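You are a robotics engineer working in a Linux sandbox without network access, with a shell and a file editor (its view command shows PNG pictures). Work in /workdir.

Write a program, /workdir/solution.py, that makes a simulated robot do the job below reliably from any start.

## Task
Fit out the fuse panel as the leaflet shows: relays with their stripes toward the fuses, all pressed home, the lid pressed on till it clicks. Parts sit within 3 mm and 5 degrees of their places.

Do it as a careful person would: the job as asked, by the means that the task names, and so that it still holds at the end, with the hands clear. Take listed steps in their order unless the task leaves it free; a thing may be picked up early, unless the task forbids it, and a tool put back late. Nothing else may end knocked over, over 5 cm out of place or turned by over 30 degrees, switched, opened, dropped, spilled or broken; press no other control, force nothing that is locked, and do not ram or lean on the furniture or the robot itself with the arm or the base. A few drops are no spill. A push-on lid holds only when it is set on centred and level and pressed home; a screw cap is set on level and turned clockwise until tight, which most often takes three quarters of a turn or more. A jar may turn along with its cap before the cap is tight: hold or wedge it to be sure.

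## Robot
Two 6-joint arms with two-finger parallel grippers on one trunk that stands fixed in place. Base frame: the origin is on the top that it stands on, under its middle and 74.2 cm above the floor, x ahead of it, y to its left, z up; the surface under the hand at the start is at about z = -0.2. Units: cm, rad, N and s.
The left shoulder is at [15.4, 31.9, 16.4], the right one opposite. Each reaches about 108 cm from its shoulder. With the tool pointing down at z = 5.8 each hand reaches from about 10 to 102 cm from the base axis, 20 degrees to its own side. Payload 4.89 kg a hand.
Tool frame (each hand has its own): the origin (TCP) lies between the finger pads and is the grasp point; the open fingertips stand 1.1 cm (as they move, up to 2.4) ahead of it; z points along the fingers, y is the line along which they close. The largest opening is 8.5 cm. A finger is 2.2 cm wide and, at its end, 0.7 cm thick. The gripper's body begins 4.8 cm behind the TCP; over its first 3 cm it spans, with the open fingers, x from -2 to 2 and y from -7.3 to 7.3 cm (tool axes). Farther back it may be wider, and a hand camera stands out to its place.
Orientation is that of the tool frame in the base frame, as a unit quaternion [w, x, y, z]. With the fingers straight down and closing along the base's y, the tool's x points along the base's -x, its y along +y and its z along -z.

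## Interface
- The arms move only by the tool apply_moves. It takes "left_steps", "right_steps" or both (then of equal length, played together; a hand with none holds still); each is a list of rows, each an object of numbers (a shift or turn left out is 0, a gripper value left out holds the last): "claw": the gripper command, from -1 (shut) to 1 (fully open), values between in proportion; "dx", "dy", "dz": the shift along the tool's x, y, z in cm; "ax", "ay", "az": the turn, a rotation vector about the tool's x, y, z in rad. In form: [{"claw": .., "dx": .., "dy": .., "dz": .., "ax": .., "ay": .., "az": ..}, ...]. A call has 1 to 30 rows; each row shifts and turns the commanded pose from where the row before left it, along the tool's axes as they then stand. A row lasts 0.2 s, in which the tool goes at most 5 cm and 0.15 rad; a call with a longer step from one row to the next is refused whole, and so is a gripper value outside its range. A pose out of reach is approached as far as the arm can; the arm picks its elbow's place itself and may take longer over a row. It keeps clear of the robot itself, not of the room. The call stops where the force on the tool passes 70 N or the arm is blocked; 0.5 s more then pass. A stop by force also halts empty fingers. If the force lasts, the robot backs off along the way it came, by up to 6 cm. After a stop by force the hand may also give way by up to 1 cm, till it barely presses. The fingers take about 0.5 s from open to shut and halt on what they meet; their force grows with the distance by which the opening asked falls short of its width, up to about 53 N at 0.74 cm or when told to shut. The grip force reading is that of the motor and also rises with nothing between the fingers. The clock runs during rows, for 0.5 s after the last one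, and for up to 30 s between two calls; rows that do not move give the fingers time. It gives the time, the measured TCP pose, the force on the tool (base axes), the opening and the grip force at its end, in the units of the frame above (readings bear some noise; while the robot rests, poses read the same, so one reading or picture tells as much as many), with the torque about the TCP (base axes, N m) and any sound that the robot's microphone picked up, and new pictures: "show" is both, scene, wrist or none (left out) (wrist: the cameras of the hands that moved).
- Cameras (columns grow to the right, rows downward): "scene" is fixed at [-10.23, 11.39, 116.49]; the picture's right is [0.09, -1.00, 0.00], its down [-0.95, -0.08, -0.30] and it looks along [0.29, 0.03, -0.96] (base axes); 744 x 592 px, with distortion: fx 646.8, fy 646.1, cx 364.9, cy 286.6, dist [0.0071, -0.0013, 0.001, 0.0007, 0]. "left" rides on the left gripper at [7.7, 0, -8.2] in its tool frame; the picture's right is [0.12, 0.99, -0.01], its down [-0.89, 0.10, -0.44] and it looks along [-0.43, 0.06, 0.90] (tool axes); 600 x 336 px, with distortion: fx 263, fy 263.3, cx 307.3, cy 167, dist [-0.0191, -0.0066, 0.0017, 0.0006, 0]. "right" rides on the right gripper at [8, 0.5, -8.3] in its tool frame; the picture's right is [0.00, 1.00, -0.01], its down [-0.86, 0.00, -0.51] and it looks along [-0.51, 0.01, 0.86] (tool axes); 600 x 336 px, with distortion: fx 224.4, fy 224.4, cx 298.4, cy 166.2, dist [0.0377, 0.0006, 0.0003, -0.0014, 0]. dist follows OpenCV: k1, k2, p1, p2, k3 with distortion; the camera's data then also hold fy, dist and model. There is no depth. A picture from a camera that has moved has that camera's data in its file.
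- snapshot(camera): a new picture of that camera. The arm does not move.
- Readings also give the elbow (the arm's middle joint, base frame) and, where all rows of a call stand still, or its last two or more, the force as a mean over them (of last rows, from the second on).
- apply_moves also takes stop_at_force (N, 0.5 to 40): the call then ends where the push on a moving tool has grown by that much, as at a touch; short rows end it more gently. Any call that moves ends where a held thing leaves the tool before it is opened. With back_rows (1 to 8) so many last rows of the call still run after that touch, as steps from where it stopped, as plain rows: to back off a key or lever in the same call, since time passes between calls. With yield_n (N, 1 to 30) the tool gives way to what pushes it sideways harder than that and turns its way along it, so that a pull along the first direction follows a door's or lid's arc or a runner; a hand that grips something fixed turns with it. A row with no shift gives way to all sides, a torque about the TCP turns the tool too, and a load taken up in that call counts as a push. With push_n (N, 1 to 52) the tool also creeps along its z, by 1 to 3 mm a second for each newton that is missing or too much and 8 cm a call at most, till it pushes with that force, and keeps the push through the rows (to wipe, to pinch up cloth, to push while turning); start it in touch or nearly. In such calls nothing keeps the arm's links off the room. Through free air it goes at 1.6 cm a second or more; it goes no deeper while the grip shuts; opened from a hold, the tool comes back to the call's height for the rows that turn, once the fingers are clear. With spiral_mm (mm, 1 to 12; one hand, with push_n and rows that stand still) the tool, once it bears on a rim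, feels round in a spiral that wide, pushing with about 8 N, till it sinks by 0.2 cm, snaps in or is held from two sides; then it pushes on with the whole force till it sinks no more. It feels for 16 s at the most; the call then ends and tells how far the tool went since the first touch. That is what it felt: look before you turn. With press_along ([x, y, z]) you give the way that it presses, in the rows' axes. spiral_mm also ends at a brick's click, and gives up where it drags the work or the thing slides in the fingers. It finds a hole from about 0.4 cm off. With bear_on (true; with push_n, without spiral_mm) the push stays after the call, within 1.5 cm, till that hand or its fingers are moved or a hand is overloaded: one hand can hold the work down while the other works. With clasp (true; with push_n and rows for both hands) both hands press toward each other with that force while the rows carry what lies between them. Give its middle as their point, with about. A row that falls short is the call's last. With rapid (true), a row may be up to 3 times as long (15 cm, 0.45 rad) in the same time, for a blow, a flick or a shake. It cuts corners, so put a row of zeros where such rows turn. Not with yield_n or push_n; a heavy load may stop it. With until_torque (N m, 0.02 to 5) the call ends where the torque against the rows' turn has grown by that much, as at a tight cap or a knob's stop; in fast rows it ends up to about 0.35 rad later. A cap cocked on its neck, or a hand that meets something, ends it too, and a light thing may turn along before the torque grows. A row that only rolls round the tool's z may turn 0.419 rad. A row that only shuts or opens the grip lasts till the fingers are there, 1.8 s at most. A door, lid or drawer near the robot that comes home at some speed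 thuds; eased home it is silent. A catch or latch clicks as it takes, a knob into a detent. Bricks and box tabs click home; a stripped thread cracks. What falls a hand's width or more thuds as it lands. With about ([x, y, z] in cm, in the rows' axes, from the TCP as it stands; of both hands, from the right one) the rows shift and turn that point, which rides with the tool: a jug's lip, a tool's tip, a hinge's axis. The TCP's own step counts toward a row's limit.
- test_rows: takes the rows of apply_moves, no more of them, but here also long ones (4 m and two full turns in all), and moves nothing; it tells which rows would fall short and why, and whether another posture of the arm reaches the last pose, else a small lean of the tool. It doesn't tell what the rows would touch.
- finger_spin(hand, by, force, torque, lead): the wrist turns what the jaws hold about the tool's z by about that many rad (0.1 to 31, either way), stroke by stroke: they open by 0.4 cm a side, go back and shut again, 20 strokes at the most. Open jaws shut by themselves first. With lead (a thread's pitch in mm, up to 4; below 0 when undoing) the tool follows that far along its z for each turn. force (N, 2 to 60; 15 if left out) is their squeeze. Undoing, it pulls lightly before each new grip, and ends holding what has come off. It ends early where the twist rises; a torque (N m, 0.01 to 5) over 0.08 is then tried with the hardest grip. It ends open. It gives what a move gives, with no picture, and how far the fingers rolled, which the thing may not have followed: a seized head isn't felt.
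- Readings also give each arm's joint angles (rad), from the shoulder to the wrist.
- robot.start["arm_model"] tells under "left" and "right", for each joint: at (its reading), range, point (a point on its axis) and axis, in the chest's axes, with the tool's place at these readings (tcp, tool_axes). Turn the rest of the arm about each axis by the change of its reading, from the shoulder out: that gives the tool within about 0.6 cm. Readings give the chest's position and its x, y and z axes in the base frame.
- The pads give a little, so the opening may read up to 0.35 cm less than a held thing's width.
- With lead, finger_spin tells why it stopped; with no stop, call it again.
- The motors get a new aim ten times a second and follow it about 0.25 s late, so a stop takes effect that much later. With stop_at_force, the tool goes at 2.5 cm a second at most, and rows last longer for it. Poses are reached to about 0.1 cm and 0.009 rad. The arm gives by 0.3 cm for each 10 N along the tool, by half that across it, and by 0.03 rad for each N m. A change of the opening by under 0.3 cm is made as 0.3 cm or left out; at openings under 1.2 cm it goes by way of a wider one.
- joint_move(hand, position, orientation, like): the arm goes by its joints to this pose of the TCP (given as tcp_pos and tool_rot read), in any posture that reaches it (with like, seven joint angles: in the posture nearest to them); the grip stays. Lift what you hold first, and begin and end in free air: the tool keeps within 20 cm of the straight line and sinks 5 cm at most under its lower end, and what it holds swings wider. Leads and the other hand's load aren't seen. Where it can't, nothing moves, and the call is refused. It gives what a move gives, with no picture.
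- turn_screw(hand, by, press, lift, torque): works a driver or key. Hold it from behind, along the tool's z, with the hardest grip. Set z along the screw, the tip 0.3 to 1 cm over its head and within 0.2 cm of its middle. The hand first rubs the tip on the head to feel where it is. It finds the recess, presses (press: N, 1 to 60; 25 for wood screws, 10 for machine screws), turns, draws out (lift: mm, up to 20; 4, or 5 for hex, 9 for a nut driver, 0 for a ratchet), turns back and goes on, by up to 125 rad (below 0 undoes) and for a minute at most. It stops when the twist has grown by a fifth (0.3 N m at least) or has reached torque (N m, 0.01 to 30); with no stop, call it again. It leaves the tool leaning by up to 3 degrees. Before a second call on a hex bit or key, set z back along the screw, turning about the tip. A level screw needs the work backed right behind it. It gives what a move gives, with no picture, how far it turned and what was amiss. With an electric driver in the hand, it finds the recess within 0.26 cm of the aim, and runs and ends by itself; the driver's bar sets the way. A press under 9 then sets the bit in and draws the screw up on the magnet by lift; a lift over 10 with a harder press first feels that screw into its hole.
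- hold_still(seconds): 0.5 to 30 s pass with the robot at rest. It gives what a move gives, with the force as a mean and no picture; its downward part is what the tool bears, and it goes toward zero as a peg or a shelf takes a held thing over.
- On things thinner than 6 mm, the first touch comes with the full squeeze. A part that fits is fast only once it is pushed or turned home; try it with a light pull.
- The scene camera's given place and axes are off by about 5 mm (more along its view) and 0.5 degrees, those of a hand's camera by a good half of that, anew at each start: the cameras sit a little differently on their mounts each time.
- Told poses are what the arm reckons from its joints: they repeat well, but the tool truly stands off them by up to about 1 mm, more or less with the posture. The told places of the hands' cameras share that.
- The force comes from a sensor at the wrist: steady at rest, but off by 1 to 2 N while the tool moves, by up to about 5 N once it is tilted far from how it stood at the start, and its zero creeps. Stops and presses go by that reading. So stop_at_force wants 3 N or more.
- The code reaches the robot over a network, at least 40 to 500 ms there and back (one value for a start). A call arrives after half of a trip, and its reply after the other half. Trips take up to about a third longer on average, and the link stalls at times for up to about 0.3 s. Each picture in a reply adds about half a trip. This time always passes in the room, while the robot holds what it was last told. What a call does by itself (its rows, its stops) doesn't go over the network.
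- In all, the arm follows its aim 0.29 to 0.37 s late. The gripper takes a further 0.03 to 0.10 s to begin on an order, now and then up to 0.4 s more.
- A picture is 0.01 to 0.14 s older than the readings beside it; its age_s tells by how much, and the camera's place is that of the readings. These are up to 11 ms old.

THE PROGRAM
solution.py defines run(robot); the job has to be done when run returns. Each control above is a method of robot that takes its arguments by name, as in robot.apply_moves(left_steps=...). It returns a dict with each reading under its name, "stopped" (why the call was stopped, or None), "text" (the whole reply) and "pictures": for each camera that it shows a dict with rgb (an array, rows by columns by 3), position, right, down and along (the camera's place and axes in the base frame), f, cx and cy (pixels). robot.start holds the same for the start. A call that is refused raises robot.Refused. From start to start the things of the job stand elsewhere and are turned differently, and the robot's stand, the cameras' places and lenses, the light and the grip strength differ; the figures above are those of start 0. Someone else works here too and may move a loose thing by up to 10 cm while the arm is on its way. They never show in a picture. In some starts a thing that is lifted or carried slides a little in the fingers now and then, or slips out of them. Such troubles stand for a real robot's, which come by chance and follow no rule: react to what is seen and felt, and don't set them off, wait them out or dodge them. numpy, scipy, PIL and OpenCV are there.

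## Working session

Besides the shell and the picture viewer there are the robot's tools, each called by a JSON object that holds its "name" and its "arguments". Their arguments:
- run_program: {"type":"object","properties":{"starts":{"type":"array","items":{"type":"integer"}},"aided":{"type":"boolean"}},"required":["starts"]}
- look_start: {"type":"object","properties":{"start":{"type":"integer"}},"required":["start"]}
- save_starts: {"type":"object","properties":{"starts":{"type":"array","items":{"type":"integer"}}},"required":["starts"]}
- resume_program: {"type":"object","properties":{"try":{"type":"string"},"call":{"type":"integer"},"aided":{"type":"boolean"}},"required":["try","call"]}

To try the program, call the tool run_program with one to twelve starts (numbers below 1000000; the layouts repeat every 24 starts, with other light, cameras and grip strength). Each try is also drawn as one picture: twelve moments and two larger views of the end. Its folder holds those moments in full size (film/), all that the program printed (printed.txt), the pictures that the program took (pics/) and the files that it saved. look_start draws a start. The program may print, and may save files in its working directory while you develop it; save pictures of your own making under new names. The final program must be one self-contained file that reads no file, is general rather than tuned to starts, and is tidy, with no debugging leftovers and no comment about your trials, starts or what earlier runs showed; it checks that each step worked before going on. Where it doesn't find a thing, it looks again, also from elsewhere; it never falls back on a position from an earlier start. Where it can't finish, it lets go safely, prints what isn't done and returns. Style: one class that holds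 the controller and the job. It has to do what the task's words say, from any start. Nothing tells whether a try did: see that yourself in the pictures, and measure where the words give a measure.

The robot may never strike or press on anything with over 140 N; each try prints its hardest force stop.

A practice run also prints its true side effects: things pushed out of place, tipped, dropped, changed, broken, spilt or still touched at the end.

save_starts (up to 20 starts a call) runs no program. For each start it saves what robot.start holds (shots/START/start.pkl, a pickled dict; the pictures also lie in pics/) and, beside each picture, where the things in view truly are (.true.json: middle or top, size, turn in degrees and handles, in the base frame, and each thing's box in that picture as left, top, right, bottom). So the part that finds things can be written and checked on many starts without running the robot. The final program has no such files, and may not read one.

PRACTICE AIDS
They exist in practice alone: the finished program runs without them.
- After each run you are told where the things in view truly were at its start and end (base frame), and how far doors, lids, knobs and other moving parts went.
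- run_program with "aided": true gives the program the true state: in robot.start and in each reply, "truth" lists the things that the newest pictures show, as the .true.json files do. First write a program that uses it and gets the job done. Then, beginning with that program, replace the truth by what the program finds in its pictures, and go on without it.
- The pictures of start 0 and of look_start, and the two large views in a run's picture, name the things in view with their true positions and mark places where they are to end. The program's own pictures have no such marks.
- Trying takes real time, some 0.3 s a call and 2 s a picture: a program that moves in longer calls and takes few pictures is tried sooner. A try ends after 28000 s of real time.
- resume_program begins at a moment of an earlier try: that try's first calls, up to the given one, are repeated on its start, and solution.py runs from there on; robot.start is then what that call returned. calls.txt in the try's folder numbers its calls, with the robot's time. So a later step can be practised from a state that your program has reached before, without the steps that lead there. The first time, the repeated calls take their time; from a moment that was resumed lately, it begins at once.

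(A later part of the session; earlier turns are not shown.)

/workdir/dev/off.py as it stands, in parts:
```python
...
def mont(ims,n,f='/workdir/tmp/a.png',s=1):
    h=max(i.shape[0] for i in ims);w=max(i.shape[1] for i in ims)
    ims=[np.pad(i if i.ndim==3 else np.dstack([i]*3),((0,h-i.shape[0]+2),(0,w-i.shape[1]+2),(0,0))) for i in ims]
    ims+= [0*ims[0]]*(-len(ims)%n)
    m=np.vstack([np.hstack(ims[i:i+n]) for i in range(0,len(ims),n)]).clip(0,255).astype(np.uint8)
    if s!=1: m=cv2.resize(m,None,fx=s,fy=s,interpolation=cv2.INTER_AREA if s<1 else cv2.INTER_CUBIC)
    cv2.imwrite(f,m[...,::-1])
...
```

```bash
cd /workdir; sed -n '/^def run/,$p' runs/008_start0/solution.py | head -120; cut -c1-260 runs/008_start0/printed.txt | sed -n 1,60p
```

```text
def run(robot):
    b=B(robot);t0=time.time()
    D=frame([0,0,-1],[0,1,0])
    b.go('right',[35,0,30],D)
    for k,(c,yaw,slot,sgn,off) in enumerate([([45.4,-1.4,1.2],187,1,1,[.25,0,0]),([35.5,-7.9,1.2],-29,4,-1,[0,0,0])]):
        a=np.array([np.cos(np.radians(yaw)),np.sin(np.radians(yaw)),0]);body=np.array(c)-.6*a
        f=1 if k==0 else -1
        RA=frame([0,0,-1],f*np.cross([0,0,-1],a))
        pA=body+[0,0,-.6+tip(2.8)]
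        b.gj('right',pA+[0,0,7],RA,claw=cl(4.0));b.snap('right',f'a0{k}')
        b.go('right',pA,step=1);b.claw('right',-1);b.snap('right',f'a1{k}')
        b.go('right',pA+[0,0,12])
        H=np.array([33,10,20.]);zA=unit([0,1,-1]);a=unit([0,-1,-1]);RA=frame(zA,f*np.cross(zA,a))
        b.gj('right',H-zA*(tip(2.8)-.6),RA)
        RB=frame(a,zA);pB=H-1.25*a+1.8*a-tip(2.8)*a
        b.gj('left',pB-5*a,RB,claw=cl(4.0));b.snap('left',f'b0{k}')
        print(robot.test_rows(left_steps=b.rows('left',pB,RB,step=.5))['text'])
        b.go('left',pB,step=1);b.snap('right',f'a2{k}')
        b.claw('left',-1);b.claw('right',cl(4.4))
        b.go('right',b.cmd['right'][0]-5*zA);b.snap('left',f'b2{k}');b.snap('right',f'a3{k}')
        b.gj('right',[35,-30,25],D)
        s,U,V=seat('left',0,slot);R=frame([0,0,-1],-V*sgn);s=s+off
        L=3.7-1.8+tip(2.8)
        b.gj('left',s+[0,0,L+8],R);b.go('left',s+[0,0,L+.3]);t0=time.time()
        b.last=robot.apply_moves(left_steps=[{'dx':0}]*3,push_n=35,spiral_mm=4);b.tell('left');print('real',time.time()-t0)
        b.cmd['left']=b.pose('left')
        if k==1:
            b.go('left',b.cmd['left'][0]+[0,0,3],step=.4);b.tell('left');b.go('left',s+[0,0,L+5])
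            R=frame([0,0,-1],-V);b.gj('left',s+[0,0,L+5],R);s=s+.15*U
            for d in(.3,0,-.2,-.4,-.6,-.8,-1,-1.3,-1.6,-1.9,-2.2,-2.5):
                o=b.go('left',s+[0,0,L+d]);print(o.get('heard'))
            b.cmd['left']=b.pose('left')
        b.claw('left',cl(4));b.go('left',s+[0,0,12]);o=b.snap('left',f'b5{k}')
        print([t for t in o['truth'] if t['centre'][2]>3 and t['name']=='cube relay'])
        b.gj('left',[35,40,25],D)
    u=np.array([np.cos(np.radians(70)),np.sin(np.radians(70)),0]);R=frame([0,0,-1],np.cross([0,0,-1],u))
    p=np.array([35.5,-22.6,6.6-1.3+tip(1.4)])
    b.gj('right',p+[0,0,10],R,claw=cl(4));b.snap('right','l0');b.go('right',p,step=1);b.claw('right',-1);b.snap('right','l1')
    b.go('right',p+[0,0,10],step=2);s,U,V=seat('right',1,2);s=s+.4*V;R=frame([0,0,-1],V)
    b.go('right',[s[0],s[1],p[2]+10],R,step=3);b.snap('right','l2');b.snap('scene','l3')
    for d in(5,4.4,4.1,3.8,3.5,3.2,2.9,2.6,2.3,2,1.7,1.4,1.1,.8):
        o=b.go('right',[s[0],s[1],p[2]+d],R,step=1.5);print(o.get('heard'),o['right_wrist_torque'])
        if o['right_force'][2]>42: break
    b.cmd['right']=b.pose('right');b.claw('right',cl(4));b.go('right',s+[0,0,20]);o=b.snap('right','l4')
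    print([t for t in o['truth'] if t['centre'][2]>3 and t['name']=='panel lid'])
    print(' '*3000)
right t 1.5 -> [35  0 30] err [-0.02 -0.03 -0.06] [ 0.    -0.002 -0.002] F [0.4, -0.1, 0.1] w 8.53 None
right J t 3.6 -> [46.   -1.33  9.97] err [ 0.04 -0.06 -0.01] [-0.002 -0.    -0.   ] q [0.56 0.32 1.86 2.18 1.57 0.43] None
right t 6.1 -> [46.   -1.33  2.97] err [ 0.04  0.04 -0.1 ] [-0.002 -0.    -0.   ] F [-0.2, 0.5, 0.4] w 4.0 None
right claw -1 0.0 41.1 [-0.2, 0.2, 0.1] [46.04, -1.29, 2.87] None
right t 8.6 -> [46.   -1.33 14.97] err [ 0.02  0.02 -0.04] [ 0.    -0.002 -0.   ] F [0.1, -0.2, -0.5] w 0.0 None
right J t 12.1 -> [33.    8.75 21.25] err [ 0.01  0.01 -0.05] [ 0.001 -0.004 -0.005] q [ 0.58  0.05  2.22  2.77  0.94 -0.83] None
left J t 15.5 -> [33.   14.82 24.82] err [ 0.06 -0.04 -0.05] [-0.     0.001  0.002] q [-0.13 -0.56  2.37  1.68  0.79 -0.18] None
every row is in reach
left t 17.4 -> [33.   11.28 21.28] err [0.14 0.2  0.56] [-0.014 -0.002  0.001] F [-1.9, 8.8, 17.2] w 4.25 None
left claw -1 0.0 41.6 [0.5, 23.5, 12.2] [33.15, 11.85, 21.74] None
right claw 0.03529411764705892 4.37 0.0 [3.0, -0.9, 2.0] [33.04, 8.79, 21.2] None
right t 21.3 -> [33.    5.22 24.78] err [-0.03 -0.04 -0.02] [-0.002 -0.002  0.004] F [3.5, -1.2, 2.0] w 4.4 None
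right J t 25.3 -> [ 35 -30  25] err [-0.02  0.02 -0.05] [ 0.     0.    -0.002] q [-0.05 -0.51  2.19  1.68  1.57 -0.05] None
left J t 28.8 -> [33.77 10.91 16.1 ] err [ 0.02 -0.    0.02] [-0.    -0.003 -0.001] q [ 0.51 -0.12  2.18  2.06  1.57  1.93] None
left t 29.9 -> [33.77 10.91  8.4 ] err [ 0.04 -0.01  0.  ] [ 0.002  0.001 -0.001] F [-0.2, -0.3, 0.4] w 0.0 None
    {'stopped': None, 'time': 48.8, 'the left tool went since the first touch': [-0.21, -0.37, 0.0]} [33.6, 10.52, 6.19] [3.1, -0.5, 8.1] [0.05, 0.05, 0.02] 0.0
real 13.637093782424927
left claw -0.05882352941176472 4.0 0.1 [0.6, 0.2, 0.5] [33.59, 10.53, 6.17] None
left t 51.7 -> [33.77 10.91 15.83] err [-0.19  0.05 -0.31] [-0.    -0.     0.001] F [0.0, -0.6, -0.3] w 4.0 None
[]
left J t 55.0 -> [35 40 25] err [-0.09  0.05 -0.26] [0.002 0.002 0.002] q [-0.41 -0.58  2.22  1.64  1.57 -0.41] None
right J t 57.3 -> [34.98 -7.61  9.97] err [ 0.01  0.04 -0.04] [0.002 0.001 0.003] q [0.57 0.06 2.19 2.25 1.57 1.07] None
right t 59.7 -> [34.98 -7.61  2.97] err [0.04 0.07 0.02] [0.001 0.004 0.003] F [0.6, 0.5, 1.3] w 3.97 None
right claw -1 2.79 53.0 [0.0, 0.4, 1.9] [35.02, -7.54, 2.94] None
right t 62.3 -> [34.98 -7.61 14.97] err [-0.01 -0.   -0.06] [0.001 0.004 0.003] F [0.9, 0.1, -0.8] w 2.79 None
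right J t 65.4 -> [33.    8.75 21.25] err [-0.01  0.03 -0.12] [ 0.    -0.002  0.002] q [0.58 0.05 2.22 2.77 0.94 2.32] None
left J t 67.8 -> [33.   14.82 24.82] err [-0.05  0.06 -0.25] [0.001 0.006 0.004] q [-0.13 -0.56  2.37  1.68  0.79 -0.18] None
every row is in reach
left t 69.7 -> [33.   11.28 21.28] err [-0.16 -0.01 -0.25] [0.001 0.005 0.002] F [-0.3, -0.5, 0.3] w 4.0 None
left claw -1 2.79 53.0 [-0.2, -0.5, 2.0] [32.84, 11.25, 21.08] None
right claw 0.03529411764705892 4.43 0.0 [2.9, -0.9, 1.6] [33.0, 8.68, 21.18] None
right t 73.2 -> [33.    5.22 24.78] err [ 0.01  0.01 -0.1 ] [ 0.003 -0.002  0.002] F [3.1, -0.3, 2.4] w 4.43 None
right J t 77.4 -> [ 35 -30  25] err [ 0.    0.04 -0.07] [0.    0.    0.002] q [-0.05 -0.51  2.19  1.68  1.57 -0.05] None
left J t 81.3 -> [31.8  -0.32 16.1 ] err [-0.09  0.   -0.28] [0.    0.006 0.002] q [ 0.75  0.07  1.99  2.06  1.57 -0.97] None
left t 82.4 -> [31.8  -0.32  8.4 ] err [-0.13  0.06 -0.28] [0.002 0.007 0.002] F [-0.1, 0.0, 0.6] w 2.79 None
    {'stopped': None, 'time': 99.7, 'the left tool went since the first touch': [0.06, 0.2, 0.0]} [31.74, -0.13, 8.0] [0.5, -1.4, 7.2] [0.14, -0.11, 0.0] 2.79
real 14.638795375823975
left t 102.1 -> [31.74 -0.13 11.  ] err [-0.02  0.03 -0.34] [0.    0.003 0.01 ] F [0.0, -0.5, -0.1] w 2.79 None
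    {'stopped': None, 'time': 102.1} [31.72, -0.1, 10.66] [0.0, -0.5, -0.1] [0.05, -0.02, 0.02] 2.79
left t 103.2 -> [31.8  -0.32 13.1 ] err [-0.05  0.06 -0.38] [0.    0.003 0.008] F [0.1, -0.3, 0.1] w 2.79 None
left J t 109.2 -> [31.8  -0.32 13.1 ] err [-0.04  0.06 -0.41] [0.    0.003 0.012] q [0.75 0.11 2.03 2.15 1.57 2.17] None
left t 110.3 -> [31.78 -0.47  8.4 ] err [-0.11  0.09 -0.37] [0.    0.003 0.012] F [-0.4, -0.4, 0.6] w 2.79 None
None
left t 111.2 -> [31.78 -0.47  8.1 ] err [ 0.03  0.07 -0.1 ] [-0.004  0.005  0.012] F [-1.2, 0.6, 7.5] w 2.79 None
None
left t 112.1 -> [31.78 -0.47  7.9 ] err [0.05 0.   0.1 ] [-0.004  0.005  0.01 ] F [-1.3, 1.4, 13.0] w 2.79 None
None
left t 113.1 -> [31.78 -0.47  7.7 ] err [ 0.06 -0.01  0.3 ] [-0.003  0.003  0.01 ] F [0.0, 0.5, 17.4] w 2.79 None
None
left t 114.0 -> [31.78 -0.47  7.5 ] err [ 0.07 -0.01  0.5 ] [-0.004  0.005  0.01 ] F [-1.1, 1.6, 23.0] w 2.79 None
None
left t 114.9 -> [31.78 -0.47  7.3 ] err [ 0.08 -0.02  0.7 ] [-0.004  0.005  0.01 ] F [-2.1, 2.8, 27.7] w 2.79 None
None
left t 115.8 -> [31.78 -0.47  7.1 ] err [ 0.09 -0.01  0.89] [-0.007  0.002  0.01 ] F [-3.1, 4.4, 33.0] w 2.79 None
None
left t 116.7 -> [31.78 -0.47  6.8 ] err [ 0.11 -0.01  1.09] [-0.005  0.003  0.01 ] F [-4.2, 4.2, 36.1] w 2.79 None
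None
left t 117.6 -> [31.78 -0.47  6.5 ] err [ 0.1  -0.04  1.11] [-0.004  0.005  0.01 ] F [-4.5, 3.5, 36.3] w 2.79 None
None
left t 118.5 -> [31.78 -0.47  6.2 ] err [ 0.08 -0.08  1.06] [-0.004  0.005  0.01 ] F [-4.6, 3.6, 35.7] w 2.79 None
```

```bash
cd /workdir; python3 - <<'E'
import sys; sys.path.insert(0,'dev')
from off import *
fs=['007_start0/pics/'+x for x in '004_right 007_right 016_left 017_right 021_left 027_left'.split()]+['009_start0/pics/'+x for x in '006_right 011_left 015_right 019_left 074_left 168_right'.split()]
mont([cv2.imread('runs/'+f+'.png')[...,::-1] for f in fs],3)
E
```

```text
(no output)
```

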